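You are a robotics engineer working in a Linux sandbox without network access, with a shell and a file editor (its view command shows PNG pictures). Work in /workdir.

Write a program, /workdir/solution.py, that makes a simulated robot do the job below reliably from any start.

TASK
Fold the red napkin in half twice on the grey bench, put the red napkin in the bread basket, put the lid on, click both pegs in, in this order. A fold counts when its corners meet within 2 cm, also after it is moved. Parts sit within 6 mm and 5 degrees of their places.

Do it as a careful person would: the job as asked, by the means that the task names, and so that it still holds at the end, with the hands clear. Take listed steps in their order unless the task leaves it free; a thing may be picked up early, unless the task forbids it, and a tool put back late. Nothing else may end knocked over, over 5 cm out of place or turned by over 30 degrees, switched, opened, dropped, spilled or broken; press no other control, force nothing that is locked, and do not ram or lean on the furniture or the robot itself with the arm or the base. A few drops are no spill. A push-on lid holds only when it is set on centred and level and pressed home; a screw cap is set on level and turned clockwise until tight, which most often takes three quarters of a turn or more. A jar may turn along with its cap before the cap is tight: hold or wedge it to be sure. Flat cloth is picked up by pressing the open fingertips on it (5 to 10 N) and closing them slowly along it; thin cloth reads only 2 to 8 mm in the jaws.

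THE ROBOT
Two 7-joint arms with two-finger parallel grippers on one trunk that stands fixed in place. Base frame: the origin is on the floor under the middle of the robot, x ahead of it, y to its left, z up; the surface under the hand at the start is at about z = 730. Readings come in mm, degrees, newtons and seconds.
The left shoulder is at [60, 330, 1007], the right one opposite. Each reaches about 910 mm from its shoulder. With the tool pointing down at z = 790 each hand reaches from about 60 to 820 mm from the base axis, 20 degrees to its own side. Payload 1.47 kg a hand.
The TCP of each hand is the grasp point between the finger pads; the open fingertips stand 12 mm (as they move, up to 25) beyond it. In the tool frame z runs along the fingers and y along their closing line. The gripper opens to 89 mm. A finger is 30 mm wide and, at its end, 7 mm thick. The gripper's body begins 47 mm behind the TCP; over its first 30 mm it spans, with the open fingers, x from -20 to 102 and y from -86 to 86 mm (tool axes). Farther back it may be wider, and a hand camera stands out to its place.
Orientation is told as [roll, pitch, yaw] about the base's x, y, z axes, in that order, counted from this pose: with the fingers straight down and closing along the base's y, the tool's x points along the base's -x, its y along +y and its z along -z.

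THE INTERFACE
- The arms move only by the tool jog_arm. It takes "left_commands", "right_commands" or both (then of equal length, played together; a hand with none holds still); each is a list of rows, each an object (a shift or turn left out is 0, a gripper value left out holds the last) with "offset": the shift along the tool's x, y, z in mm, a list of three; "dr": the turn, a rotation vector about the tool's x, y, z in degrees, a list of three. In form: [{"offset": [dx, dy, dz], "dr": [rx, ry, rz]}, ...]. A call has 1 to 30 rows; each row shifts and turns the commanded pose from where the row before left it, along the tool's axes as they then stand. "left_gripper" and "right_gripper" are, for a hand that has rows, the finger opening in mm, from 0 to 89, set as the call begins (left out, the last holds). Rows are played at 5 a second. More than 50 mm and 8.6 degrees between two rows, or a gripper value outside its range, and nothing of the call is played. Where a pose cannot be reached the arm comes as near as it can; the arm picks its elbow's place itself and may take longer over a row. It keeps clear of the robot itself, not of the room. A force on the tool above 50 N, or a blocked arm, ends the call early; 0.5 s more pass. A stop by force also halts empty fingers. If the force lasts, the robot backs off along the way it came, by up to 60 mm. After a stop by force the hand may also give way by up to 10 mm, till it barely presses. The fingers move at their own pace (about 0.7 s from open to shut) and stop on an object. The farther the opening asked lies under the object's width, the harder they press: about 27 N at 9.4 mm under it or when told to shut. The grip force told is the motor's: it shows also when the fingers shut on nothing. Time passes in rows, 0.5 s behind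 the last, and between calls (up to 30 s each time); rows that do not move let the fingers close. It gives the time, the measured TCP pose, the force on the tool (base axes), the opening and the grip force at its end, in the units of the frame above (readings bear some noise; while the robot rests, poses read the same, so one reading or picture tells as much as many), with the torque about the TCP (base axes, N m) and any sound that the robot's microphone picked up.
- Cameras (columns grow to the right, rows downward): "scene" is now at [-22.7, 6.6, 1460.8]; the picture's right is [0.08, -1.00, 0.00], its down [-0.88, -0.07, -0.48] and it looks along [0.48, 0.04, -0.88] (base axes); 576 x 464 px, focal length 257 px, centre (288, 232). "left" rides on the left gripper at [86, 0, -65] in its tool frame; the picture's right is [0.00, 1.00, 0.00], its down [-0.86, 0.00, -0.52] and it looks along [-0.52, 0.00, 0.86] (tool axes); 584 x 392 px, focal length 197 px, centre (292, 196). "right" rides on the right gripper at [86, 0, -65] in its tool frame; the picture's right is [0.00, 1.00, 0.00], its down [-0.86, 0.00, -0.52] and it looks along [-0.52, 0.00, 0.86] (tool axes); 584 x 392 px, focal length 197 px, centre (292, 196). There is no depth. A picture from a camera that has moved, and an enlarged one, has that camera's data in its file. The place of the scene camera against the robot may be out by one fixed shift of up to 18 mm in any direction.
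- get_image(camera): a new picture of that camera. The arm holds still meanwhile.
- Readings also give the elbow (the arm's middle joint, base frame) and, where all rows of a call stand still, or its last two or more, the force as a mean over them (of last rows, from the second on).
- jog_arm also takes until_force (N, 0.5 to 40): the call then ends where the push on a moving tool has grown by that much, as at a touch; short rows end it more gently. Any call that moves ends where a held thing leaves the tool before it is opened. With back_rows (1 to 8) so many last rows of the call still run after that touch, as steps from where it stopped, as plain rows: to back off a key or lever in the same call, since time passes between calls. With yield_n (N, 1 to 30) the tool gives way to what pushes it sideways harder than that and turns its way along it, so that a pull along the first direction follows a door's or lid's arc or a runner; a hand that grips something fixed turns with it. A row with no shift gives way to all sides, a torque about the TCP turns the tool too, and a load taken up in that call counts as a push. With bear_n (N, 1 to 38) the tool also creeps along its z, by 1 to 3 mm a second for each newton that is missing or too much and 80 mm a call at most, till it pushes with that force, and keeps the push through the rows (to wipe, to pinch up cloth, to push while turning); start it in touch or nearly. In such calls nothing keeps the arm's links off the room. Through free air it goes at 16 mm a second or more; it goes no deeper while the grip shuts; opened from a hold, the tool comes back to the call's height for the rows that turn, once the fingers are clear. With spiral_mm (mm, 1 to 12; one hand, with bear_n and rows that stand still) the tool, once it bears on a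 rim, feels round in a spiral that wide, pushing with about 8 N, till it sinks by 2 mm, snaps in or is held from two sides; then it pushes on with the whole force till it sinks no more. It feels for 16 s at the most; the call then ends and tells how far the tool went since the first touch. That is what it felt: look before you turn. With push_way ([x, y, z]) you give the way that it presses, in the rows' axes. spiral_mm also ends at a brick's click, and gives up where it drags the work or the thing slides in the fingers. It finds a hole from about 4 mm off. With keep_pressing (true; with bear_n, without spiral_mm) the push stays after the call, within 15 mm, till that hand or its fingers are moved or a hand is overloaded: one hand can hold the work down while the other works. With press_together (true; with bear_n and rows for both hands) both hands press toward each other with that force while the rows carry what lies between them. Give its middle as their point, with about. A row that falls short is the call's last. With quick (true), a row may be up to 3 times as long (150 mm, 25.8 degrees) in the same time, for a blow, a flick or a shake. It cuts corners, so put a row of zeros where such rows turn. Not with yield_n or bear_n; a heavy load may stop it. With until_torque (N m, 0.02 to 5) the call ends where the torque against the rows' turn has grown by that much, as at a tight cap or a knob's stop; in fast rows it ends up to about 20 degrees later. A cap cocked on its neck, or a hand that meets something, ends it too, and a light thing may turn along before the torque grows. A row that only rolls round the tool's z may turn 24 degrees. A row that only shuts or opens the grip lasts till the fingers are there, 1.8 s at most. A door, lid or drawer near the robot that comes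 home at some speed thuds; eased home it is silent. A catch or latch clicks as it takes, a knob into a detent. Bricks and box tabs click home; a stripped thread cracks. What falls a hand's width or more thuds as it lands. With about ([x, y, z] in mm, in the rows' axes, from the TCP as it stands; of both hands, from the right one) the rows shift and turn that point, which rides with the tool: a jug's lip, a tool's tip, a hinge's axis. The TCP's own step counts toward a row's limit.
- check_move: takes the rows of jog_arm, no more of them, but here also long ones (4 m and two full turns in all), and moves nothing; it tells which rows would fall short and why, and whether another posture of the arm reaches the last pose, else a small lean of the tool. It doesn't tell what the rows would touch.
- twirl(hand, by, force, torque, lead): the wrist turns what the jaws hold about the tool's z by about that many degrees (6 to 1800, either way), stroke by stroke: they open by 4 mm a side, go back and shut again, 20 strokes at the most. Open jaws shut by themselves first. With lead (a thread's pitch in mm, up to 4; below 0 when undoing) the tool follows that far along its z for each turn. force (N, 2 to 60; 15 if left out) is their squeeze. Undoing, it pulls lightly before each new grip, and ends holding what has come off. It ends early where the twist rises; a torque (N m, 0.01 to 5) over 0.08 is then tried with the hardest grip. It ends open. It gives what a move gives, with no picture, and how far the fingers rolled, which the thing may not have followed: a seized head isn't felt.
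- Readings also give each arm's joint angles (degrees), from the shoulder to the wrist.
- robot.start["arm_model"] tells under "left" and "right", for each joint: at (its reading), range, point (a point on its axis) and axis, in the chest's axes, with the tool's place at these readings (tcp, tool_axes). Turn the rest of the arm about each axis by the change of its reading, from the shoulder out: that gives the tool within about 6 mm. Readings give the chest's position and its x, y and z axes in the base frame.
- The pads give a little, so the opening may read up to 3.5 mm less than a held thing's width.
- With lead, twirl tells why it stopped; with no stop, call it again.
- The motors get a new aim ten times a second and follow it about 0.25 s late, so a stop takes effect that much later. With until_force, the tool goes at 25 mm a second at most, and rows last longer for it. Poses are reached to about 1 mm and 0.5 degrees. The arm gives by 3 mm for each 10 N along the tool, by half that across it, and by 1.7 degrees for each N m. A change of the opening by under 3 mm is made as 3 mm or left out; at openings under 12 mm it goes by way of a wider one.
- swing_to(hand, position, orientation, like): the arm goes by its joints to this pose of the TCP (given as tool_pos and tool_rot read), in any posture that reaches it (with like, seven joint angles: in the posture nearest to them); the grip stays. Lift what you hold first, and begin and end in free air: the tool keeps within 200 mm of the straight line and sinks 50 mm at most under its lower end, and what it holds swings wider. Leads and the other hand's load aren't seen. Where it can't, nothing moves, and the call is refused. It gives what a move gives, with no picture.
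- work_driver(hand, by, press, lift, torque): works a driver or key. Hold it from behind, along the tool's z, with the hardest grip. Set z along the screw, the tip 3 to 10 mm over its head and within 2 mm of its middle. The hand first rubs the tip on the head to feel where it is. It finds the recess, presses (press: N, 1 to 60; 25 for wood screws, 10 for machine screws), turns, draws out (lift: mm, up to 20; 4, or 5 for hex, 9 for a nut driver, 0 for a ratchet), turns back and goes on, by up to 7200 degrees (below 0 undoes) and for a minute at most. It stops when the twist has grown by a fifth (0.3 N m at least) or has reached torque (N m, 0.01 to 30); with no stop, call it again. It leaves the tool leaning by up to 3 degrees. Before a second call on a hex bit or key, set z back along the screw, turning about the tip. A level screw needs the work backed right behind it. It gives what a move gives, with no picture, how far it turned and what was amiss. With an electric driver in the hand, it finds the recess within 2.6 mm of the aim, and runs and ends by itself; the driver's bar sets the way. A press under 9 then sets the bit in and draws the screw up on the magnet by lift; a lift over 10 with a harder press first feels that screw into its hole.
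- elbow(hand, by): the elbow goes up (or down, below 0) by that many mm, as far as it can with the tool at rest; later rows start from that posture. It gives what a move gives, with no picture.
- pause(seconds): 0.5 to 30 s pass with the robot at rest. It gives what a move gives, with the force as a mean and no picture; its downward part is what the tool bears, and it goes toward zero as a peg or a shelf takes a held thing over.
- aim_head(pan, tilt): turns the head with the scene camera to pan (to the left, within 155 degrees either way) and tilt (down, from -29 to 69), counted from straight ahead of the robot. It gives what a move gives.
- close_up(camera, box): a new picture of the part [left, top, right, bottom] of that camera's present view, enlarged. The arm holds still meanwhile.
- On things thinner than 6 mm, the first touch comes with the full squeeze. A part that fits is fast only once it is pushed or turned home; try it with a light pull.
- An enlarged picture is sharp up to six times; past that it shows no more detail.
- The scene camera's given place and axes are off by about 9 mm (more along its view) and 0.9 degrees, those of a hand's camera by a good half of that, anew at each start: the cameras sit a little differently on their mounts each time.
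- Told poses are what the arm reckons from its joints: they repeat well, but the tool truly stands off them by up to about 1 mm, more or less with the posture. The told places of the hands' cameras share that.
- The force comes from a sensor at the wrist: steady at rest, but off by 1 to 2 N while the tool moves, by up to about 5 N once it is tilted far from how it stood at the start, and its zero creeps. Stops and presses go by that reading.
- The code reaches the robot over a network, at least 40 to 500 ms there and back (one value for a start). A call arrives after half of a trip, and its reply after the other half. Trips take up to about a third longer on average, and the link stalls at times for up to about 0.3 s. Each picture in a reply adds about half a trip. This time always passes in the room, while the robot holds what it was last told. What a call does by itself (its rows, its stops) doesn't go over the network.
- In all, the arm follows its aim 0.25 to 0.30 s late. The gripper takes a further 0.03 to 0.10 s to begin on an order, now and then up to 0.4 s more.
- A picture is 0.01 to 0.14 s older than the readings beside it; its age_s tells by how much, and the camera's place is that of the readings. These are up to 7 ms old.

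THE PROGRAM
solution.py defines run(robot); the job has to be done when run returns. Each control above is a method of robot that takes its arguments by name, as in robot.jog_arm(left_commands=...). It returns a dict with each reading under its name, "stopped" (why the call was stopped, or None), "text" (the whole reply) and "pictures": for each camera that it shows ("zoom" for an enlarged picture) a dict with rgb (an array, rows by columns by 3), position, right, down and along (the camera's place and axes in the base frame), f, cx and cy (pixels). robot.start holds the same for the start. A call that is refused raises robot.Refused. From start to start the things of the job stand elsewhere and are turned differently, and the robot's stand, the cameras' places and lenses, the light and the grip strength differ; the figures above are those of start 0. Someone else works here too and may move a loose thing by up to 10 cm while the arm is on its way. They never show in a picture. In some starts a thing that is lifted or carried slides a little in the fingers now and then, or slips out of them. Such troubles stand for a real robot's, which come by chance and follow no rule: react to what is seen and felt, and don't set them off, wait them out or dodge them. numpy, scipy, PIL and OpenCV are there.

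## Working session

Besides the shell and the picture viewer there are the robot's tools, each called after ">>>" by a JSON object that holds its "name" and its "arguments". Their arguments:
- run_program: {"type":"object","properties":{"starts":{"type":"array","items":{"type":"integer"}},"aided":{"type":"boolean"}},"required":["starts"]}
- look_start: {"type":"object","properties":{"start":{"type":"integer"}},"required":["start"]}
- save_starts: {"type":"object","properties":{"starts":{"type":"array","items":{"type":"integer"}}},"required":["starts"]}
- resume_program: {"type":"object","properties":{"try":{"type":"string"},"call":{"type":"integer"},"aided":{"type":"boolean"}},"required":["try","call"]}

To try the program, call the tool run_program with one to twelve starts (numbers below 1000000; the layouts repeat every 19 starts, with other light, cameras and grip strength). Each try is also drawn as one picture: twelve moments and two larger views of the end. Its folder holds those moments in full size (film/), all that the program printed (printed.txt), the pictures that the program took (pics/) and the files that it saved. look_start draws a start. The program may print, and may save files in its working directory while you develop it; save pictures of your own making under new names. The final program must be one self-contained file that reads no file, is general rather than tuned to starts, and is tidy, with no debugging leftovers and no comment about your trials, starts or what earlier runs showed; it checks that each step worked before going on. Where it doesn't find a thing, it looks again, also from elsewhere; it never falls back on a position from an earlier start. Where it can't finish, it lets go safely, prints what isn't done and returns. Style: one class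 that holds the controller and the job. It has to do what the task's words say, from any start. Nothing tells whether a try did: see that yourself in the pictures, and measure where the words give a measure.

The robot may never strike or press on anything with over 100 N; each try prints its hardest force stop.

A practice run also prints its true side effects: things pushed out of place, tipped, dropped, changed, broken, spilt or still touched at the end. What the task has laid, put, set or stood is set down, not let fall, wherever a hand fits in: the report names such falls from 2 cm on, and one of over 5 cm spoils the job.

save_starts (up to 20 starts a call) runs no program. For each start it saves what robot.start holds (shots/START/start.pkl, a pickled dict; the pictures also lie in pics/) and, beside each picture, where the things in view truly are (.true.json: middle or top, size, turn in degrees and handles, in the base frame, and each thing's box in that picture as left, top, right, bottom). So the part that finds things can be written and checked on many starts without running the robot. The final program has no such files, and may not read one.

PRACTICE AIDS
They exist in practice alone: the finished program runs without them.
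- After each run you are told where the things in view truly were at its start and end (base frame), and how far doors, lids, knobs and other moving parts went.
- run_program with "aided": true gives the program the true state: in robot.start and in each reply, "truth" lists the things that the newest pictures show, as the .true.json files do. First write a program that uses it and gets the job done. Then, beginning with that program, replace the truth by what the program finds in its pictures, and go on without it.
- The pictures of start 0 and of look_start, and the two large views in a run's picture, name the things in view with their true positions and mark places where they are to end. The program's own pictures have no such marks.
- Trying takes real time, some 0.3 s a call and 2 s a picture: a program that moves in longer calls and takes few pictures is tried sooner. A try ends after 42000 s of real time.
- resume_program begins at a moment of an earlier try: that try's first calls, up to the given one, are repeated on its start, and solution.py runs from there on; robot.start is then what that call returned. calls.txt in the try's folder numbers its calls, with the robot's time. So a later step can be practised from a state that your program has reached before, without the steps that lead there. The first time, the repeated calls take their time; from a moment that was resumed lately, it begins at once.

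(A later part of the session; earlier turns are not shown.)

```bash
cd /workdir; cat src/b_things.py src/c_cloth.py
```

```text
# ---------------------------------------------------------------- finding the rigid things

def colours(image, seen):
    """Masks of the job's materials on a map, judged against the grey of the bench."""
    smooth = cv2.GaussianBlur(image, (0, 0), .8)
    light = smooth.max(2)
    plain = cv2.morphologyEx(light, cv2.MORPH_GRADIENT, disc(4)) < .2 * light
    grey = smooth[seen & plain & (smooth.min(2) > .75 * light) & (light > 35)]
    tint = np.median(grey / grey.mean(1, keepdims=True), 0) if len(grey) > 200 else np.ones(3)
    r, g, b = np.moveaxis(smooth / tint, -1, 0)
    strength, hue = (r - b) / (r + g + b + 15), (g - b) / np.maximum(r - b, 1)
    return SimpleNamespace(
        strength=strength, hue=hue, red=r, redness=(r - g) / (r + g + 10),
        napkin=seen & (strength > .09) & (hue < .16),
        peg=seen & (strength > .2) & (hue > .17) & (hue < .33),
        wood=seen & (strength > .09) & (hue > .29) & (hue < .49),
        straw=seen & (strength > .055) & (hue >= .49))


def find_wall(views):
    """The x at which the bench ends at the brighter wall."""
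    grid = make_grid((880, 0), (240, 560), 2.)
    rises = []
    for view in views:
        image, seen = top_view(view, grid)
        light = np.log(image.mean(2) + 10)
        light[~seen] = np.nan
        rise = light[3:] - light[:-3]
        rises.append(np.where(np.isfinite(rise).sum(1) > 60, np.nanmedian(np.c_[rise, np.zeros(len(rise))], 1), 0))
    rise = np.mean(rises, 0)
    if rise.max() < .08:
        return None
    first = int(np.argmax(rise > min(.6 * rise.max(), .15)))
    return float(grid.origin[0] + grid.step * (first + rise[first:first + 4].argmax() + 1.5))


def find_weave(view, grid):
    """Middle and turn (by quarters) of the big woven squares that a picture shows."""
    image, seen = top_view(view, grid, 35.)
    straw = ndimage.gaussian_filter(colours(image, seen).straw.astype(float), 5 / grid.step) > .3
    found = []
    for blob in blobs(morph(ndimage.binary_fill_holes(straw), cv2.MORPH_OPEN, 30 / grid.step)):
        if blob.sum() * grid.step ** 2 > 170 ** 2:
            middle, sides, turn = cv2.minAreaRect(grid.xy[blob].astype(np.float32))
            found.append(SimpleNamespace(centre=at(middle), yaw=turn, whole=min(sides) > 225))
    return found


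def find_holes(view, near, height, radius, reach):
    """Round holes in wood within reach of a point, at a known height, as (score, point), best first."""
    grid = make_grid(near, reach, .7)
    image, seen = top_view(view, grid, height)
    look = colours(image, seen)
    wood = morph(look.wood, cv2.MORPH_OPEN, 2).astype(np.float32)
    span = np.arange(-int((radius + 6) / grid.step), int((radius + 6) / grid.step) + 1) * grid.step
    distance = np.hypot(*np.meshgrid(span, span))

    def ring(values, inner, outer):
        weight = np.clip(np.minimum(distance - inner, outer - distance) / grid.step + .5, 0, 1)
        return cv2.filter2D(values.astype(np.float32), -1, (weight / weight.sum()).astype(np.float32))

    red = np.log(look.red + 8)
    step = ring(red, radius, radius + 1.8) - ring(red, radius - 1.8, radius)
    score = ndimage.gaussian_filter(step, .7) * (ring(wood, radius + 1.5, radius + 5) > .55)
    peaks = np.argwhere((score == ndimage.maximum_filter(score, 21)) & (score > .1))
    found = []
    for i, j in peaks:
        patch = np.maximum(score[max(i - 2, 0):i + 3, max(j - 2, 0):j + 3] - .75 * score[i, j], 0)
        middle = vec(max(i - 2, 0), max(j - 2, 0)) + ndimage.center_of_mass(patch)
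        found.append((float(score[i, j]), at(grid.origin + middle * grid.step, height)))
    return sorted(found, key=lambda hole: -hole[0])


def find_hole_pair(view, near, height, radius):
    """Middle and turn of the two peg holes of the lid or the basket."""
    holes = find_holes(view, near, height, radius, HOLE_OUT + 60)[:8]
    pairs = [(min(s, t), p, q) for k, (s, p) in enumerate(holes) for t, q in holes[:k]
             if abs(norm(p - q) - 2 * HOLE_OUT) < 4.5 and norm((p + q)[:2] / 2 - near[:2]) < 70]
    if not pairs:
        return None
    _, p, q = max(pairs, key=lambda pair: pair[0])
    return SimpleNamespace(centre=at((p + q) / 2), yaw=bearing(p - q), holes=[p, q])


def find_knob(view, near, reach):
    """The middle of the lid's knob, if it shows within reach of a point."""
    grid = make_grid(near, reach + 110, 1.5)
    image, seen = top_view(view, grid, KNOB_MIDDLE)
    look = colours(image, seen)
    weave = ndimage.gaussian_filter((look.straw | ~seen).astype(float), 5 / grid.step) > .3
    inner = ndimage.distance_transform_edt(ndimage.binary_fill_holes(weave)) * grid.step > 60
    knobs = blobs(morph(look.wood & inner & (np.linalg.norm(grid.xy - near[:2], axis=-1) < reach), cv2.MORPH_OPEN, 7 / grid.step))
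    return at(grid.xy[knobs[0]].mean(0), KNOB_MIDDLE) if knobs else None


def find_racks(view, grid, weaves):
    """Middle and turn of whatever, beside the lid and the basket, looks like the pale wooden peg rack."""
    look = colours(*top_view(view, grid, RACK_TOP))
    straw = ndimage.binary_fill_holes(look.straw & (look.strength > .08))
    for weave in weaves:
        straw &= weave_distance(grid.xy, weave) > 3
    racks = []
    for blob in blobs(morph(straw, cv2.MORPH_OPEN, 8 / grid.step)):
        middle, (length, width), turn = cv2.minAreaRect(grid.xy[blob].astype(np.float32))
        if 75 < max(length, width) < 125 and 20 < min(length, width) < 55:
            racks.append(SimpleNamespace(centre=at(middle), yaw=turn + 90 * (width > length)))
    return racks


def find_napkin(view, grid):
    """Points of the napkin, wherever it lies."""
    red = morph(colours(*top_view(view, grid, 10.)).napkin, cv2.MORPH_CLOSE, 6 / grid.step)
    parts = blobs(morph(red, cv2.MORPH_OPEN, 5 / grid.step))
    return grid.xy[parts[0]][::5] if parts else np.zeros((0, 2))


def find_pegs(view, grid, level):
    """The pegs that lie on a level over the bench: middle, way from head to pin, and whether all of the peg shows."""
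    look = colours(*top_view(view, grid, level + PEG_RADIUS))
    rim = (look.strength > .13) & (look.hue > .15) & (look.hue < .36)
    pegs = []
    for head in blobs(morph(look.peg, cv2.MORPH_OPEN, 4 / grid.step)):
        if not 130 < head.sum() * grid.step ** 2 < 1300:
            continue
        middle = grid.xy[head].mean(0)
        labels, _ = ndimage.label(head | (rim & (np.linalg.norm(grid.xy - middle, axis=-1) < 40)))
        points = grid.xy[labels == labels[head][0]]
        way = np.linalg.eigh(np.cov(points.T))[1][:, 1]
        along = (points - points.mean(0)) @ way
        way, along = (way, along) if np.mean(along ** 3) > 0 else (-way, -along)
        low, high = np.percentile(along, [.5, 99.8])
        whole = abs(high - low - PEG_LENGTH) < 7
        centre = points.mean(0) + way * (low + high) / 2 if whole else middle
        pegs.append(SimpleNamespace(centre=at(centre, level + PEG_RADIUS), way=vec(*way, 0), whole=whole))
    return pegs


# ---------------------------------------------------------------- reading the napkin

def map_napkin(view, grid, height=2.):
    """The napkin as a picture shows it, or None: mask, outline (anticlockwise), and redness (1: a red check)."""
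    image, seen = top_view(view, grid, height)
    look = colours(image, seen)
    peg = morph(morph(look.peg, cv2.MORPH_OPEN, 6 / grid.step), cv2.MORPH_DILATE, 3 / grid.step)
    red = morph(morph(look.napkin & ~peg, cv2.MORPH_CLOSE, 6 / grid.step), cv2.MORPH_OPEN, 3 / grid.step)
    parts = blobs(red)
    if not parts or parts[0].sum() * grid.step ** 2 < 60 ** 2:
        return None
    redness = look.redness / np.percentile(look.redness[parts[0]], 80)
    mask = parts[0] | (morph(parts[0], cv2.MORPH_DILATE, 6 / grid.step) & (redness > .17) & (look.hue < .42) & ~peg)
    mask = ndimage.binary_fill_holes(morph(mask, cv2.MORPH_CLOSE, 5 / grid.step))
    border = max(cv2.findContours(mask.astype(np.uint8), cv2.RETR_EXTERNAL, cv2.CHAIN_APPROX_NONE)[0], key=len)
    line = ndimage.gaussian_filter1d(grid.origin + border[:, 0, ::-1] * grid.step, 2, axis=0, mode='wrap')
    line = line if cv2.contourArea(line.astype(np.float32), True) > 0 else line[::-1]
    way = np.r_[0, np.cumsum(np.linalg.norm(np.diff(line, axis=0), axis=1))]
    outline = np.column_stack([np.interp(np.arange(0, way[-1]), way, line[:, k]) for k in (0, 1)])
    return SimpleNamespace(grid=grid, mask=mask, redness=redness, outline=outline, area=mask.sum() * grid.step ** 2,
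                           image=image, seen_from=view.place, centre=at(grid.xy[mask].mean(0)), whole=seen[morph(mask, cv2.MORPH_DILATE, 3)].all()
                           and not (mask[[0, -1]].any() or mask[:, [0, -1]].any()))


def bends(outline, span):
    """By how many degrees an outline turns at each point, judged over span to either side (above 0: outward)."""
    before, after = outline - np.roll(outline, span, 0), np.roll(outline, -span, 0) - outline
    return wrap(np.degrees(np.arctan2(after[:, 1], after[:, 0]) - np.arctan2(before[:, 1], before[:, 0])))


def match_check(napkin, origin, way, side, offsets, turns, pattern):
    """Where a piece of the check pattern fits best near origin, its u along way and its v to that side.

    Gives the fit (1 at best), the origin and the way.
    """
    uv, wanted = pattern
    ways = np.array([heading(bearing(way) + turn)[:2] for turn in turns])
    frames = np.stack([ways, side * ways[:, ::-1] * (-1, 1)], 1)
    shifts = np.array([(u, v) for u in offsets[0] for v in offsets[1]])
    values = sample(napkin.grid, napkin.redness, origin[:2] + (shifts[:, None] + uv) @ frames[:, None])
    values -= values.mean(-1, keepdims=True)
    fit = values @ unit(wanted - wanted.mean()) / (np.linalg.norm(values, axis=-1) + 1e-6)
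    turn, shift = np.unravel_index(fit.argmax(), fit.shape)
    return float(fit.max()), at(origin[:2] + shifts[shift] @ frames[turn]), vec(*ways[turn], 0)


def check_pattern(u_range, v_range, corner):
    """Points around the first red check at the napkin's edge or corner, with their redness."""
    u, v = np.meshgrid(np.arange(*u_range, 1.), np.arange(*v_range, 1.), indexing='ij')
    redness = np.where((u % CHECK >= CHECK - STRIPE) | (v % CHECK >= CHECK - STRIPE), .3, 1.)
    redness[(v < 0) | (corner & (u < 0))] = .12
    redness = ndimage.gaussian_filter(redness, 1.5, mode='nearest')
    return np.column_stack([u[::2, ::2].ravel(), v[::2, ::2].ravel()]) + .5, redness[::2, ::2].ravel()


def cream_sign(napkin, origin, way, inward):
    """Above 0 if a cream stripe runs along the edge outside the red check at origin."""
    line = origin + np.arange(5, 25, 2.)[:, None] * way
    band, bench, stripe = (vec(*(np.median(sample(napkin.grid, napkin.image[..., channel], line + depth * inward))
                                 for channel in range(3))) for depth in (-4, -12, 31))
    return float((band - bench) @ (stripe - bench) / max(norm(stripe - bench) ** 2, 1) - .42)


def find_corners(napkin):
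    """The napkin's own corners that lie flat on the bare bench, best first.

    Each has its tip, the ways of its two edges and whether these are cream.
    """
    outline, pattern = napkin.outline, check_pattern((-5, 46), (-5, 46), True)
    bend = bends(outline, 24)
    corners = []
    for k in np.flatnonzero((bend == ndimage.maximum_filter1d(bend, 41, mode='wrap')) & (bend > 55) & (bend < 125)):
        tip = outline[k]
        middle = unit(outline[(k + 24) % len(outline)] - tip) + unit(outline[k - 24] - tip)
        fit, origin, way = match_check(napkin, tip, heading(bearing(middle) - 45), 1, [np.arange(-6, 8, 1.5)] * 2,
                                       range(-15, 16, 3), pattern)
        ways = [way, across(way)]
        cream = [cream_sign(napkin, origin, ways[j], ways[1 - j]) > 0 for j in (0, 1)]
        tip = origin - STRIPE * (cream[0] * ways[1] + cream[1] * ways[0])
        corners.append(SimpleNamespace(fit=fit, tip=tip, origin=origin, ways=ways, cream=cream))
    return sorted(corners, key=lambda corner: -corner.fit)


def follow_edge(napkin, corner, j):
    """The checks along one edge of a corner, as far as that edge lies open.

    Each has its origin, a point on the edge, the ways along and inward, and how flat the napkin lies there (1 at best).
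    """
    side, rim, inner = 1 - 2 * j, check_pattern((-14, 42), (-10, 22), False), check_pattern((-10, 38), (6, 66), False)
    origin, way, checks = corner.origin, corner.ways[j], []
    for _ in range(9):
        fit, origin, way = match_check(napkin, origin + CHECK * way, way, side, (np.arange(-9, 3.1, 1.5), np.arange(-9, 9.1, 1.5)),
                                       range(-30, 31, 5), rim)
        inward = side * across(way)
        if fit < .6 or sample(napkin.grid, napkin.mask.astype(float), [origin + 14 * way - 12 * inward])[0] > .5:
            break
        flat = match_check(napkin, origin, way, side, [np.arange(-3, 3.1, 1.5)] * 2, range(-12, 13, 3), inner)[0]
        point = origin + 14 * way - STRIPE * corner.cream[j] * inward
        checks.append(SimpleNamespace(origin=origin, point=point, way=way, inward=inward, flat=flat))
    return checks


def make_hold(place, way, inward=None, corner=False, beyond=0.):
    """A place to lift by, and the way from it along the held edge to the other hand.

    One on a true edge also has the way inward, and the length of the edge beyond it.
    """
    return SimpleNamespace(place=at(place), way=unit(at(way) - at((0, 0))), inward=inward, corner=corner, beyond=beyond)


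def find_holds(napkin, side=(0, 0, 0)):
    """Pairs of places to lift the napkin by, each with its merit.

    Best are the corners of a whole edge, then a corner and a far point of its edge, then any two ends of the heap.
    Places toward side are preferred.
    """
    def by_corner(corner, j):
        return make_hold(corner.tip, corner.ways[j], corner.ways[1 - j], True)

    corners = [corner for corner in find_corners(napkin) if corner.fit > .76]
    pairs = []
    for corner in corners:
        corner.edges = [follow_edge(napkin, corner, j) for j in (0, 1)]
        for j, checks in enumerate(corner.edges):
            for count, check in enumerate(checks, 1):
                merit = 12 + 7 * count - 2 * sum(other.flat < .45 for other in checks[:count]) + 110 * (min(check.flat, .65) - .5)
                far = make_hold(check.point, -check.way, check.inward, beyond=NAPKIN - (count + .4) * CHECK)
                pairs.append((merit + 40 * (corner.fit - .8), [by_corner(corner, j), far]))
    for k, a in enumerate(corners):
        for b in corners[:k]:
            ends = [[(norm(one.edges[j][-1].point - other.tip) if len(one.edges[j]) > 7 else 99,
                      -one.ways[j] @ (other.tip - one.tip), j) for j in (0, 1)] for one, other in ((a, b), (b, a))]
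            joined, length = min(min(ends[0])[0], min(ends[1])[0]) < 45, norm(a.tip - b.tip)
            if length < NAPKIN + 12 and (joined or (sum(a.cream) + sum(b.cream)) % 2):
                i, j = (min(end, key=lambda edge: (edge[0] > 45, edge[1]))[2] for end in ends)
                whole = joined and max(len(a.edges[i]), len(b.edges[j])) == 9 and length > NAPKIN - 20
                pairs.append((20 + 15 * joined + 60 * whole + 20 * (a.fit + b.fit), [by_corner(a, i), by_corner(b, j)]))
    outline = napkin.outline
    bend = bends(outline, 30)
    ends = [outline[k] + 24 * across(unit(outline[(k + 30) % len(outline)] - outline[k - 30]))[:2]
            for k in np.flatnonzero((bend == ndimage.maximum_filter1d(bend, 51, mode='wrap')) & (bend > 15))]
    for k, a in enumerate(ends):
        pairs += [(min(norm(a - b), 300) / 12, [make_hold(a, b - a), make_hold(b, a - b)]) for b in ends[:k]]
    return [(merit + ((a.place + b.place) / 2 - napkin.centre) @ side / 2, (a, b)) for merit, (a, b) in pairs
            if norm(a.place - b.place) > 105 + 20 * (a.corner + b.corner)]


def bounding_box(napkin, about):
    """The smallest rectangle around the napkin: its middle, the way of the side nearest to about, and the sizes along and across."""
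    middle, sizes, turn = cv2.minAreaRect(napkin.outline.astype(np.float32))
    way = heading(about + wrap(turn - about, 90))
    return at(middle), way, sizes if abs(way @ heading(turn)) > .5 else sizes[::-1]


def find_middle_line(napkin):
    """If the napkin lies spread out: the line to fold it by, with an end for each hand and its way to the left.

    A cream stripe runs along the other middle line; stripe tells how far to the left of it.
    The corners with one cream edge are limp. The line runs so that none of them ends at the bottom of the stack.
    """
    centre, ahead, _ = bounding_box(napkin, 0)
    quarter = lambda corner: (np.sign((corner.tip - centre) @ ahead), np.sign((corner.tip - centre) @ across(ahead)))
    corners = {quarter(corner): corner for corner in find_corners(napkin)[::-1] if corner.fit > .74}
    if abs(bearing(ahead)) > 25 or len(corners) < 4 or napkin.area < .965 * NAPKIN ** 2 or any(
            abs(norm(a.tip - b.tip) - NAPKIN / 2 * norm(vec(*p) - q)) > 13 for p, a in corners.items() for q, b in corners.items()):
        return None
    edges = [(corner, j, follow_edge(napkin, corner, j)) for corner in corners.values() for j in (0, 1)]
    cream = sum((-(cream_sign(napkin, check.origin, check.way, check.inward) + .45) * check.inward
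                 for _, _, checks in edges for check in checks), np.zeros(3))
    cream_end = sum(np.sign(cream @ way) * way for way in (ahead, across(ahead)))
    if (cream @ ahead) * (cream @ across(ahead)) < 0:
        ahead = across(ahead)
    pattern, middles = check_pattern((-48, 42), (-6, 46), False), {hand: [] for hand in HANDS}
    for corner, j, checks in edges:
        if abs(corner.ways[j] @ ahead) > .7 and len(checks) >= 5:
            _, origin, way = match_check(napkin, checks[4].origin, checks[4].way, 1 - 2 * j,
                                         (np.arange(-3, 3.1, .5), np.arange(-3, 4.)), range(-4, 5), pattern)
            inward = (1 - 2 * j) * across(way)
            middle = origin - STRIPE * ((way @ cream_end < 0) * way + (inward @ cream_end < 0) * inward)
            middles[HANDS[int(inward @ across(ahead) > 0)]].append(middle)
    if any(not found or norm(found[0] - found[-1]) > 7 for found in middles.values()):
        return None
    ends = {hand: np.mean(found, 0) for hand, found in middles.items()}
    way = unit(ends['left'] - ends['right'])
    return SimpleNamespace(ends=ends, way=way, stripe=-np.sign(cream_end @ way) * STRIPE / 2)


def find_stripe(napkin, place, way):
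    """How far to the left of place the nearest cream stripe lies that runs along way."""
    offsets = np.arange(-1.5 * CHECK, 1.5 * CHECK)
    points = place + offsets[:, None, None] * across(way) + np.arange(-6, 20, 2.)[:, None] * way
    profile = sample(napkin.grid, napkin.redness, points).mean(1)
    return CHECK / (2 * np.pi) * float(np.angle(-profile @ np.exp(2j * np.pi * offsets / CHECK)))


def farthest(napkin, way):
    """The point of the napkin's outline that lies farthest that way."""
    return at(napkin.outline[np.argmax(napkin.outline @ way[:2])])


def box_corner(napkin, out):
    """The corner of the rectangle around the napkin that points along out."""
    centre, way, sizes = bounding_box(napkin, bearing(out) - 45)
    return centre + (sizes[0] / 2 - 3) * way + (sizes[1] / 2 - 3) * across(way)


def find_dog_ear(napkin):
    """If the napkin lies spread out but for a corner that is folded back: the way out to that corner."""
    _, ahead, sizes = bounding_box(napkin, 0)
    if napkin.area < .95 * NAPKIN ** 2 or max(sizes) > NAPKIN + 25:
        return None
    good = [corner.tip for corner in find_corners(napkin) if corner.fit > .74]
    outs = [heading(bearing(ahead) + turn) for turn in (45, 135, 225, 315)]
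    ears = [out for out in outs if all(norm(box_corner(napkin, out) - tip) > 25 for tip in good)]
    return max(ears, key=lambda out: (box_corner(napkin, out) - farthest(napkin, out)) @ out, default=None)


def corner_holds(napkin, out):
    """Both ways to lift the spread napkin by the corner that points along out and one next to it."""
    tip, pairs = box_corner(napkin, out), []
    for turn in (90, -90):
        other = box_corner(napkin, heading(bearing(out) + turn))
        inward = unit(napkin.centre - (tip + other) / 2)
        pairs.append((0, (make_hold(tip, other - tip, inward, True), make_hold(other, tip - other, inward, True))))
    return pairs


def edge_middle(napkin, centre, out):
    """Where the way out from centre crosses the napkin's outline."""
    u, v = ((napkin.outline - centre[:2]) @ way[:2] for way in (out, across(out)))
    return centre + np.median(u[(abs(v) < 30) & (u > 0)]) * out


def fold_miss(napkin, open_way, folds):
    """About how far the corners of a napkin that is folded so many times lie from each other.

    Its open corners point along open_way: to either side of it after one fold, and to its left after two.
    Layers that are out of line widen the outline, and the checks tell where the top layer's corner lies in it
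    and whether its open edge lies flat.
    """
    centre, way, sizes = bounding_box(napkin, bearing(open_way))
    wanted = vec(NAPKIN / 2, NAPKIN / folds)
    if napkin.area < .86 * sizes[0] * sizes[1] or np.min(sizes - wanted) < -10:
        return np.inf
    pattern, crossing = check_pattern((6, 74), (6, 74), False), check_pattern((8, 54), (8, 54), False)
    misses, turns = [2 * norm(np.maximum(sizes - wanted - (5, 11 - 3 * folds), 0))], range(-9, 10, 3)
    for side in (1, -1)[:3 - folds]:
        corner, out = centre + (sizes[0] * way + side * sizes[1] * across(way)) / 2, unit(way + side * across(way))
        fit, origin, inward = match_check(napkin, corner, -way, side, [np.arange(-3, 26, 1.5)] * 2, turns, pattern)
        hem = [match_check(napkin, origin + k * CHECK * side * across(inward), inward, side, [np.arange(-9, 9.1, 1.5)] * 2, turns, crossing)[0]
               for k in range(4)]
        if fit < .86 or min(hem) < .8:
            return np.inf
        misses += [norm(origin - corner) - 4, (corner - farthest(napkin, out)) @ out - 3]
    return max(misses)
```

```bash
cd /workdir; cat src/d_control.py
```

```text
class Job:
    """The controller and the job. A step that goes wrong raises RuntimeError and is tried again."""

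    def __init__(self, robot):
        self.robot = robot
        self.state = dict(robot.start)
        self.mount = {}
        self.wall = None
        self.lid = self.basket = self.rack = None
        self.pegs = []
        self.heap = self.lane = np.zeros((0, 2))
        self.zone = self.entry = self.way = self.last = self.stripe = self.peg_home = None
        self.seats = []
        self.folds = self.passes = self.area = self.redone = self.flips = self.searches = self.mishaps = 0
        self.stowed = self.peg_ready = self.snapped = False
        self.lost = True
        self.taken = {}
        self.chance = np.random.default_rng(0)

    # ------------------------------------------------------------ moving

    def pose(self, hand):
        axes = Rotation.from_euler('xyz', self.state[hand + '_tool_rot'], degrees=True).as_matrix() @ TOOL_DOWN
        tip = vec(*self.state[hand + '_tool_pos']) + TIP * axes[:, 2]
        yaw, lean = yaw_and_lean(axes)
        rolled = bearing(outward(hand, tip)) + 180 + SIDE[hand] * self.state[hand + '_joint angles'][6]
        return make_pose(tip, rolled + wrap(yaw - rolled), lean)

    def opening(self, hand):
        return self.state[hand + '_opening']

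    def holding(self, hand):
        return self.opening(hand) > 1 and self.state[hand + '_finger_force'] > 10

    def force(self, hand):
        return vec(*self.state[hand + '_ft_force'])

    def wall_overlap(self, pose, opening):
        """How far a hand would stand in the safety margin of the wall and its sill (below 0: clear)."""
        if self.wall is None:
            return 0.
        points = hull(pose, opening)
        limit = np.clip(.35 * (SILL_LOW - points[:, 2]) - SILL_OUT - 10, -SILL_OUT - 10, -5)
        return float(np.max(points[:, 0] - self.wall - limit))

    def aim(self, hand, tip, yaw, opening=0, uneven=40.):
        """A pose at tip that leans as little as reach and wall allow, and at most by uneven toward one finger."""
        pose, closing = make_pose(tip, wrist_yaw(hand, tip, yaw)[0]), heading(yaw + 90)
        for _ in range(60):
            if overreach(hand, pose) > 0:
                lean = pose.lean + outward(hand, tip)
            elif self.wall_overlap(pose, opening) > 0:
                lean = pose.lean + vec(1, 0, 0)
            elif cramp(hand, pose) > 0 and norm(pose.lean) < 20:
                lean = pose.lean - outward(hand, tip)
            else:
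                break
            lean -= closing * (lean @ closing - np.clip(lean @ closing, -uneven, uneven))
            pose = make_pose(tip, pose.yaw, lean * min(1, 40 / max(norm(lean), 1)))
        return pose

    def strain(self, hand, pose, opening, but=()):
        """What speaks against a pose: 0 if it is upright, in easy reach and clear of everything."""
        points = hull(pose, opening)
        low = points[points[:, 2] < BENCH_Z + 62]
        room = self.clearance(low, but).min() if len(low) else 99
        roll = wrist_yaw(hand, pose.tip, pose.yaw)[1]
        beyond = max(overreach(hand, pose), self.wall_overlap(pose, opening), BENCH_Z + 6 - points[8:, 2].min())
        return (.5 * norm(pose.lean) + 6 * max(0, 6 - room) + max(0, roll - 150) + .5 * max(0, cramp(hand, pose) - 20)
                + 100 * (roll > 170) + 100 * (beyond > 3))

    def hover(self, hand, pose, height, opening):
        """A pose over the given one, drawn toward the robot as far as reach and wall ask."""
        pose = shifted(pose, UP * height)
        while overreach(hand, pose) > 0:
            pose = shifted(pose, -3 * outward(hand, pose.tip))
        return shifted(pose, vec(-max(0, self.wall_overlap(pose, opening)), 0, 0))

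    def jog(self, rows, grip=None, limit=False, **options):
        """Play rows for one or both hands. Gives the reason of a stop; one by overload counts as a fault, unless limit."""
        arguments = {hand + '_commands': hand_rows for hand, hand_rows in rows.items()}
        for hand in rows if grip is not None else ():
            arguments[hand + '_gripper'] = float(grip[hand] if isinstance(grip, dict) else grip)
            if arguments[hand + '_gripper'] > self.opening(hand):
                self.taken.pop(hand, None)
        self.state.update(self.robot.jog_arm(**arguments, **options))
        stopped = self.state['stopped'] or ''
        self.snapped |= any(line.startswith('heard') and 'snap' in line for line in self.state['text'].splitlines())
        if not limit and ('blocked' in stopped or 'passed its limit' in stopped):
            raise RuntimeError(stopped)
        return stopped

    def hold(self, hands, rows=1, grip=None, **options):
        """Stand still, while the fingers move or the hands bear down."""
        return self.jog({hand: [{'offset': [0, 0, 0]}] * rows for hand in hands}, grip, **options)

    def track(self, start, end, count, opening):
        """So many steps from pose to pose, which give way to the wall."""
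        poses = [between(start, end, k / count) for k in range(count + 1)]
        overlaps = [self.wall_overlap(pose, opening) for pose in poses]
        return [shifted(pose, vec(min(0, max(0, overlaps[0], overlaps[-1]) - overlap), 0, 0)) for pose, overlap in zip(poses, overlaps)]

    def move(self, ways, step=45., grip=None, settle=0, **options):
        """Take one or both hands through their poses together. Gives the reason of a stop, if any."""
        ways = {hand: [self.pose(hand)] + (way if isinstance(way, list) else [way]) for hand, way in ways.items()}
        rows = {hand: [] for hand in ways}
        for leg in range(len(next(iter(ways.values()))) - 1):
            ends = {hand: way[leg:leg + 2] for hand, way in ways.items()}
            count = 1 + int(max(max(norm(b.tip - a.tip) / step, np.hypot(b.yaw - a.yaw, norm(b.lean - a.lean)) / 8)
                                for a, b in ends.values()))
            while True:
                tracks = {hand: self.track(a, b, count, self.opening(hand)) for hand, (a, b) in ends.items()}
                if all(norm(q.tip - p.tip) < 45.5 for poses in tracks.values() for p, q in zip(poses, poses[1:])):
                    break
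                count += 1
            for hand, poses in tracks.items():
                for p, q in zip(poses, poses[1:]):
                    shift = q.tip - p.tip - TIP * (q.axes[:, 2] - p.axes[:, 2])
                    turn = Rotation.from_matrix(p.axes.T @ q.axes).as_rotvec()
                    rows[hand].append({'offset': (p.axes.T @ shift).tolist(), 'dr': np.degrees(turn).tolist()})
        rows = {hand: hand_rows + [{'offset': [0, 0, 0]}] * settle for hand, hand_rows in rows.items()}
        for first in range(0, len(next(iter(rows.values()))), 30):
            stopped = self.jog({hand: hand_rows[first:first + 30] for hand, hand_rows in rows.items()}, grip, **options)
            if stopped:
                return stopped
        return ''

    def go(self, ways, step=45., grip=None, settle=0, within=8.):
        """Move, and make sure that the hands arrive."""
        goals = {hand: way[-1] if isinstance(way, list) else way for hand, way in ways.items()}
        for _ in range(3):
            stopped = self.move(ways, step, grip, settle)
            if not stopped and all(norm(self.pose(hand).tip - goal.tip) < within for hand, goal in goals.items()):
                return
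            if any(hand in self.taken and self.opening(hand) < .6 for hand in goals):
                raise RuntimeError('something slipped out of a hand')
            ways = self.remaining(ways) if stopped else goals
        raise RuntimeError('a hand does not get to its place')

    def remaining(self, ways):
        """What is left of the ways after a stop."""
        hand, way = next(iter(ways.items()))
        if not isinstance(way, list):
            return ways
        tip = self.pose(hand).tip
        detours = [norm(tip - a.tip) + norm(b.tip - tip) - norm(b.tip - a.tip) for a, b in zip(way, way[1:])]
        passed = next((k + 1 for k, detour in enumerate(detours) if detour < 2), 0)
        return {hand: way[passed:] for hand, way in ways.items()}

    def route(self, hand, goal, opening, height=110.):
        """The way up from the bench, across, and down to a pose."""
        start = self.pose(hand)
        return [self.hover(hand, pose, max(0, BENCH_Z + height - pose.tip[2]), opening) for pose in (start, goal)] + [goal]

    def travel(self, goals, grip=None, height=110., settle=0):
        """Bring hands to their poses over the things on the bench."""
        widest = {hand: max(self.opening(hand), (grip[hand] if isinstance(grip, dict) else grip) or 0) for hand in goals}
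        self.go({hand: self.route(hand, goal, widest[hand], height) for hand, goal in goals.items()}, grip=grip, settle=settle)

    def rest_pose(self, hand, aside=0.):
        return make_pose((400, SIDE[hand] * max(440, aside), 1010), 180 + SIDE[hand] * 90)

    def rest(self, *hands, aside=0.):
        """Bring hands out of the way, each to its own side, and at least by aside."""
        goals = {hand: self.rest_pose(hand, aside) for hand in hands}
        goals = {hand: goal for hand, goal in goals.items() if norm(self.pose(hand).tip - goal.tip) > 20}
        if goals:
            self.travel(goals)

    def make_room(self, hand, point):
        """Send the other hand away if it stands near where this one is to work."""
        other = HANDS[hand == 'left']
        reach = max(SIDE[other] * point[1], SIDE[other] * self.pose(hand).tip[1])
        if SIDE[other] * self.pose(other).tip[1] < reach + 330:
            self.rest(other, aside=reach + 280)

    def straighten(self, hand):
        """Give an arm its plain elbow-up posture, high over the bench."""
        now = self.pose(hand)
        place = vec(380, SIDE[hand] * 330, 1080)
        self.go({hand: [make_pose((min(now.tip[0], 450), now.tip[1], max(now.tip[2], 1000)), now.yaw, now.lean),
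                        make_pose(place, now.yaw)]}, within=40.)
        self.state.update(self.robot.swing_to(hand=hand, position=(place + UP * TIP).tolist(),
                                              orientation=[0, 0, 180 + SIDE[hand] * 20], like=[5, -10, 0, 120, 0, 70, 0]))

    def ease_arms(self):
        """Straighten an arm whose joints have wandered far from the plain posture."""
        for hand in HANDS:
            joints = self.state[hand + '_joint angles']
            if max(abs(joints[k]) for k in (0, 2, 4)) > 70 or joints[5] < 0:
                self.make_room(hand, vec(380, SIDE[hand] * 330, 0))
                self.straighten(hand)

    # ------------------------------------------------------------ looking

    def picture(self, hand, centre=None, half=None):
        """A picture by a hand's camera; with centre and half, enlarged to that part of the bench."""
        if centre is None:
            return make_view(self.robot.get_image(camera=hand)['pictures'][hand], self.mount[hand])
        pose, lens = self.pose(hand), self.lens[hand]
        camera = SimpleNamespace(place=pose.tip + pose.axes @ CAMERA_PLACE, axes=pose.axes @ CAMERA_AXES, f=lens.f, centre=lens.centre)
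        uv = project(camera, [centre + half * heading(a) for a in range(0, 360, 30)])
        size = vec(*lens.rgb.shape[1::-1])
        low, high = np.clip(uv.min(0), 0, size), np.clip(uv.max(0), 0, size)
        span = size * np.clip(((high - low) / size).max(), 1 / 6, 1)
        low = np.clip((low + high - span) / 2, 0, size - span)
        reply = self.robot.close_up(camera=hand, box=[int(round(v)) for v in (*low, *(low + span))])
        return make_view(reply['pictures']['zoom'], self.mount[hand])

    def viewpoint(self, hand, centre, distance, yaw=None, pitch=13.):
        """A pose that has the camera so far over centre, or as near to that as is safe."""
        yaw = 180 + SIDE[hand] * 90 if yaw is None else yaw
        for back in range(0, 200, 8):
            lean = vec(.15 * min(back, 110), 0, 0) - heading(yaw) * pitch
            tip = centre + vec(-back, 0, distance) - tool_axes(yaw, lean) @ CAMERA_PLACE
            pose = make_pose(tip, wrist_yaw(hand, tip, yaw)[0], lean)
            if max(overreach(hand, pose), self.wall_overlap(pose, 89)) <= 0:
                break
        return self.hover(hand, pose, 0, 89)

    def look(self, hand, centre, half, distance, yaw=None, pitch=13., grip=None):
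        goal = self.viewpoint(hand, centre, distance, yaw, pitch)
        self.make_room(hand, goal.tip)
        self.travel({hand: goal}, grip, settle=2)
        return self.picture(hand, centre, half)

    def calibrate(self):
        """Find how each hand camera truly sits, from the open fingers in its picture; the hand rolls till they show well."""
        self.lens = {hand: make_view(self.robot.get_image(camera=hand)['pictures'][hand]) for hand in HANDS}
        if min(self.opening(hand) for hand in HANDS) < 88:
            self.hold(HANDS, 4, grip=89)
        for hand in HANDS:
            (u, v), f, fits = self.lens[hand].centre, self.lens[hand].f, []
            for _ in range(7):
                box = [int(u - .68 * f), int(v - .08 * f), int(u + .68 * f), int(v + .83 * f)]
                fits.append(fit_mount(make_view(self.robot.close_up(camera=hand, box=box)['pictures']['zoom']), self.opening(hand)))
                if fits[-1][1] < .3:
                    break
                pose = self.pose(hand)
                self.go({hand: make_pose(pose.tip + (-10, SIDE[hand] * 35, 10), pose.yaw + SIDE[hand] * 40)}, settle=2)
            mount, miss = min(fits, key=lambda fit: fit[1])
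            self.mount[hand] = mount if miss < 1.5 and miss % 1 < .5 else np.zeros(6)

    def bench_grid(self, step=2.):
        return make_grid((self.wall - BENCH_DEPTH / 2, 0), (BENCH_DEPTH / 2 - 4, BENCH_HALF + 120), step)

    def survey(self, shift):
        """Map the bench from high above: wall, lid, basket, rack, pegs and napkin."""
        high = lambda hand, y: make_pose((440 + shift, y + shift, 1130), 180 + SIDE[hand] * 90)
        self.travel({'left': high('left', 540), 'right': high('right', -400)}, settle=2)
        views = [self.picture(hand) for hand in HANDS]
        self.travel({'left': high('left', 130)}, settle=2)
        views.append(self.picture('left'))
        self.wall = self.wall or find_wall(views)
        if self.wall is None:
            raise RuntimeError('the far edge of the bench is not seen')
        grid = self.bench_grid()
        self.note_weaves(views, grid)
        racks = [(view, rack) for view in views for rack in find_racks(view, grid, (self.lid, self.basket))]
        if racks and not self.rack:
            self.rack = min(racks, key=lambda pair: norm(at(pair[0].place) - pair[1].centre))[1]
        self.pegs = []
        for view in views:
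            self.note_pegs(view, grid, forget=False)
        self.heap = max((find_napkin(view, grid) for view in views), key=len)

    def note_weaves(self, views, grid):
        """Enter the lid and the basket in the map."""
        sightings = [(view, weave) for view in views for weave in find_weave(view, grid)]
        sightings.sort(key=lambda pair: (not pair[1].whole, norm(at(pair[0].place) - pair[1].centre)))
        found = {}
        for view, weave in sightings:
            if all(norm(weave.centre - other.centre) > 150 for other in found.values()):
                weave.knob = find_knob(view, weave.centre, 150)
                found.setdefault('basket' if weave.knob is None else 'lid', weave)
        if 'lid' not in found or not ('basket' in found or self.basket):
            raise RuntimeError('the lid or the basket is not seen')
        if 'basket' in found:
            self.basket = SimpleNamespace(**vars(found['basket']), half=123., level=BLOCK_TOP, hole=BASKET_HOLE, holes=[])
        covered = norm(found['lid'].centre - self.basket.centre) < 150
        self.lid = SimpleNamespace(**vars(found['lid']), half=129., level=TAB_TOP + BLOCK_TOP * covered, hole=LID_HOLE, holes=[])
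        if not covered:
            self.locate('right', self.basket)
            self.locate(hand_for(self.lid.centre), self.lid)

    def check_weaves(self, view, napkin):
        """Make sure that a picture of the napkin shows the lid and the basket only where the map has them."""
        grid = napkin.grid
        straw = colours(*top_view(view, grid, 30.)).straw & ~morph(napkin.mask, cv2.MORPH_DILATE, 15 / grid.step)
        straw = morph(ndimage.gaussian_filter(straw.astype(float), 5 / grid.step) > .3, cv2.MORPH_OPEN, 12 / grid.step)
        if self.rack:
            straw &= box_distance(grid.xy, self.rack.centre, self.rack.yaw, (46, 17)) > 20
        stray = np.minimum(*(weave_distance(grid.xy[straw], thing) for thing in (self.lid, self.basket))) > 22
        if stray.sum() * grid.step ** 2 > 300:
            raise RuntimeError('the lid or the basket has been moved')

    def note_pegs(self, view, grid, forget=True):
        """Enter the pegs that a picture shows in the map, and strike out those that it shows to be gone."""
        covered = self.lid.level > TAB_TOP
        on_lid = lambda peg: covered and box_distance(lift_to(view, peg.centre, LID_TOP), self.lid.centre, self.lid.yaw, (129, 129), 35) < 0
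        found = [peg for level in (0, LID_TOP)[:1 + covered] for peg in find_pegs(view, grid, level)
                 if on_lid(peg) == (level > 0) and self.wall - BENCH_DEPTH < peg.centre[0] < self.wall
                 and all(norm(lift_to(view, peg.centre, PEG_TOP - 6) - at(hole, PEG_TOP - 6)) > 20 for hole in self.seats)]
        if forget:
            shown = ndimage.binary_erosion(top_view(view, grid)[1], iterations=int(12 / grid.step)).astype(float)
            self.pegs = [peg for peg in self.pegs if not sample(grid, shown, [peg.centre], 0)[0]]
        for peg in found:
            twins = [other for other in self.pegs if norm(other.centre - peg.centre) < 18]
            if peg.whole or not twins:
                self.pegs = [other for other in self.pegs if all(other is not twin for twin in twins)] + [peg]
        return found

    def locate(self, hand, thing):
        """Measure the lid or the basket by its two holes. Gives whether they are seen."""
        for shift in ((0, 0, 0), (30, 0, 0), (-30, 30, 0)):
            view = self.look(hand, at(thing.centre + shift, thing.level), 195, 390)
            pair = find_hole_pair(view, thing.centre, thing.level, thing.hole)
            if pair:
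                vars(thing).update(vars(pair))
                return True
            weaves = find_weave(self.picture(hand), make_grid(thing.centre, 300, 2.))
            if weaves:
                thing.centre = min((weave.centre for weave in weaves), key=lambda centre: norm(centre - thing.centre))
        return False

    def clearance(self, points, but=()):
        """The distance of points from the things on the bench."""
        distances = [weave_distance(points, thing) for thing in (self.lid, self.basket) if all(thing is not b for b in but)]
        distances += [box_distance(points, peg.centre, bearing(peg.way), (PEG_LENGTH / 2, PEG_RADIUS), 5)
                      for peg in self.pegs if all(peg is not b for b in but)]
        if self.rack:
            distances.append(box_distance(points, self.rack.centre, self.rack.yaw, (46, 17)))
        return np.min(distances, 0)

    def free_spot(self, hands, room, cost, but=(), edge=None, back=110., for_napkin=False):
        """The cheapest place within easy reach that has so much room around it, or None. Other things leave room for the napkin."""
        xy = self.bench_grid(5.).xy.reshape(-1, 2)
        fits = (self.clearance(xy, but) > room) & (xy[:, 0] > self.wall - BENCH_DEPTH + (edge or room))
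        fits &= (xy[:, 0] < self.wall - back) & (abs(xy[:, 1]) < BENCH_HALF - (edge or room) * .6)
        for hand in hands:
            fits &= abs(np.linalg.norm(xy - SHOULDER[hand][:2], axis=1) - 450) < 225
        for taken in (self.heap, self.lane):
            if len(taken) and not for_napkin:
                fits[fits] = spatial.cKDTree(taken).query(xy[fits])[0] > room
        return at(xy[fits][np.argmin(cost(xy[fits]))]) if fits.any() else None
```

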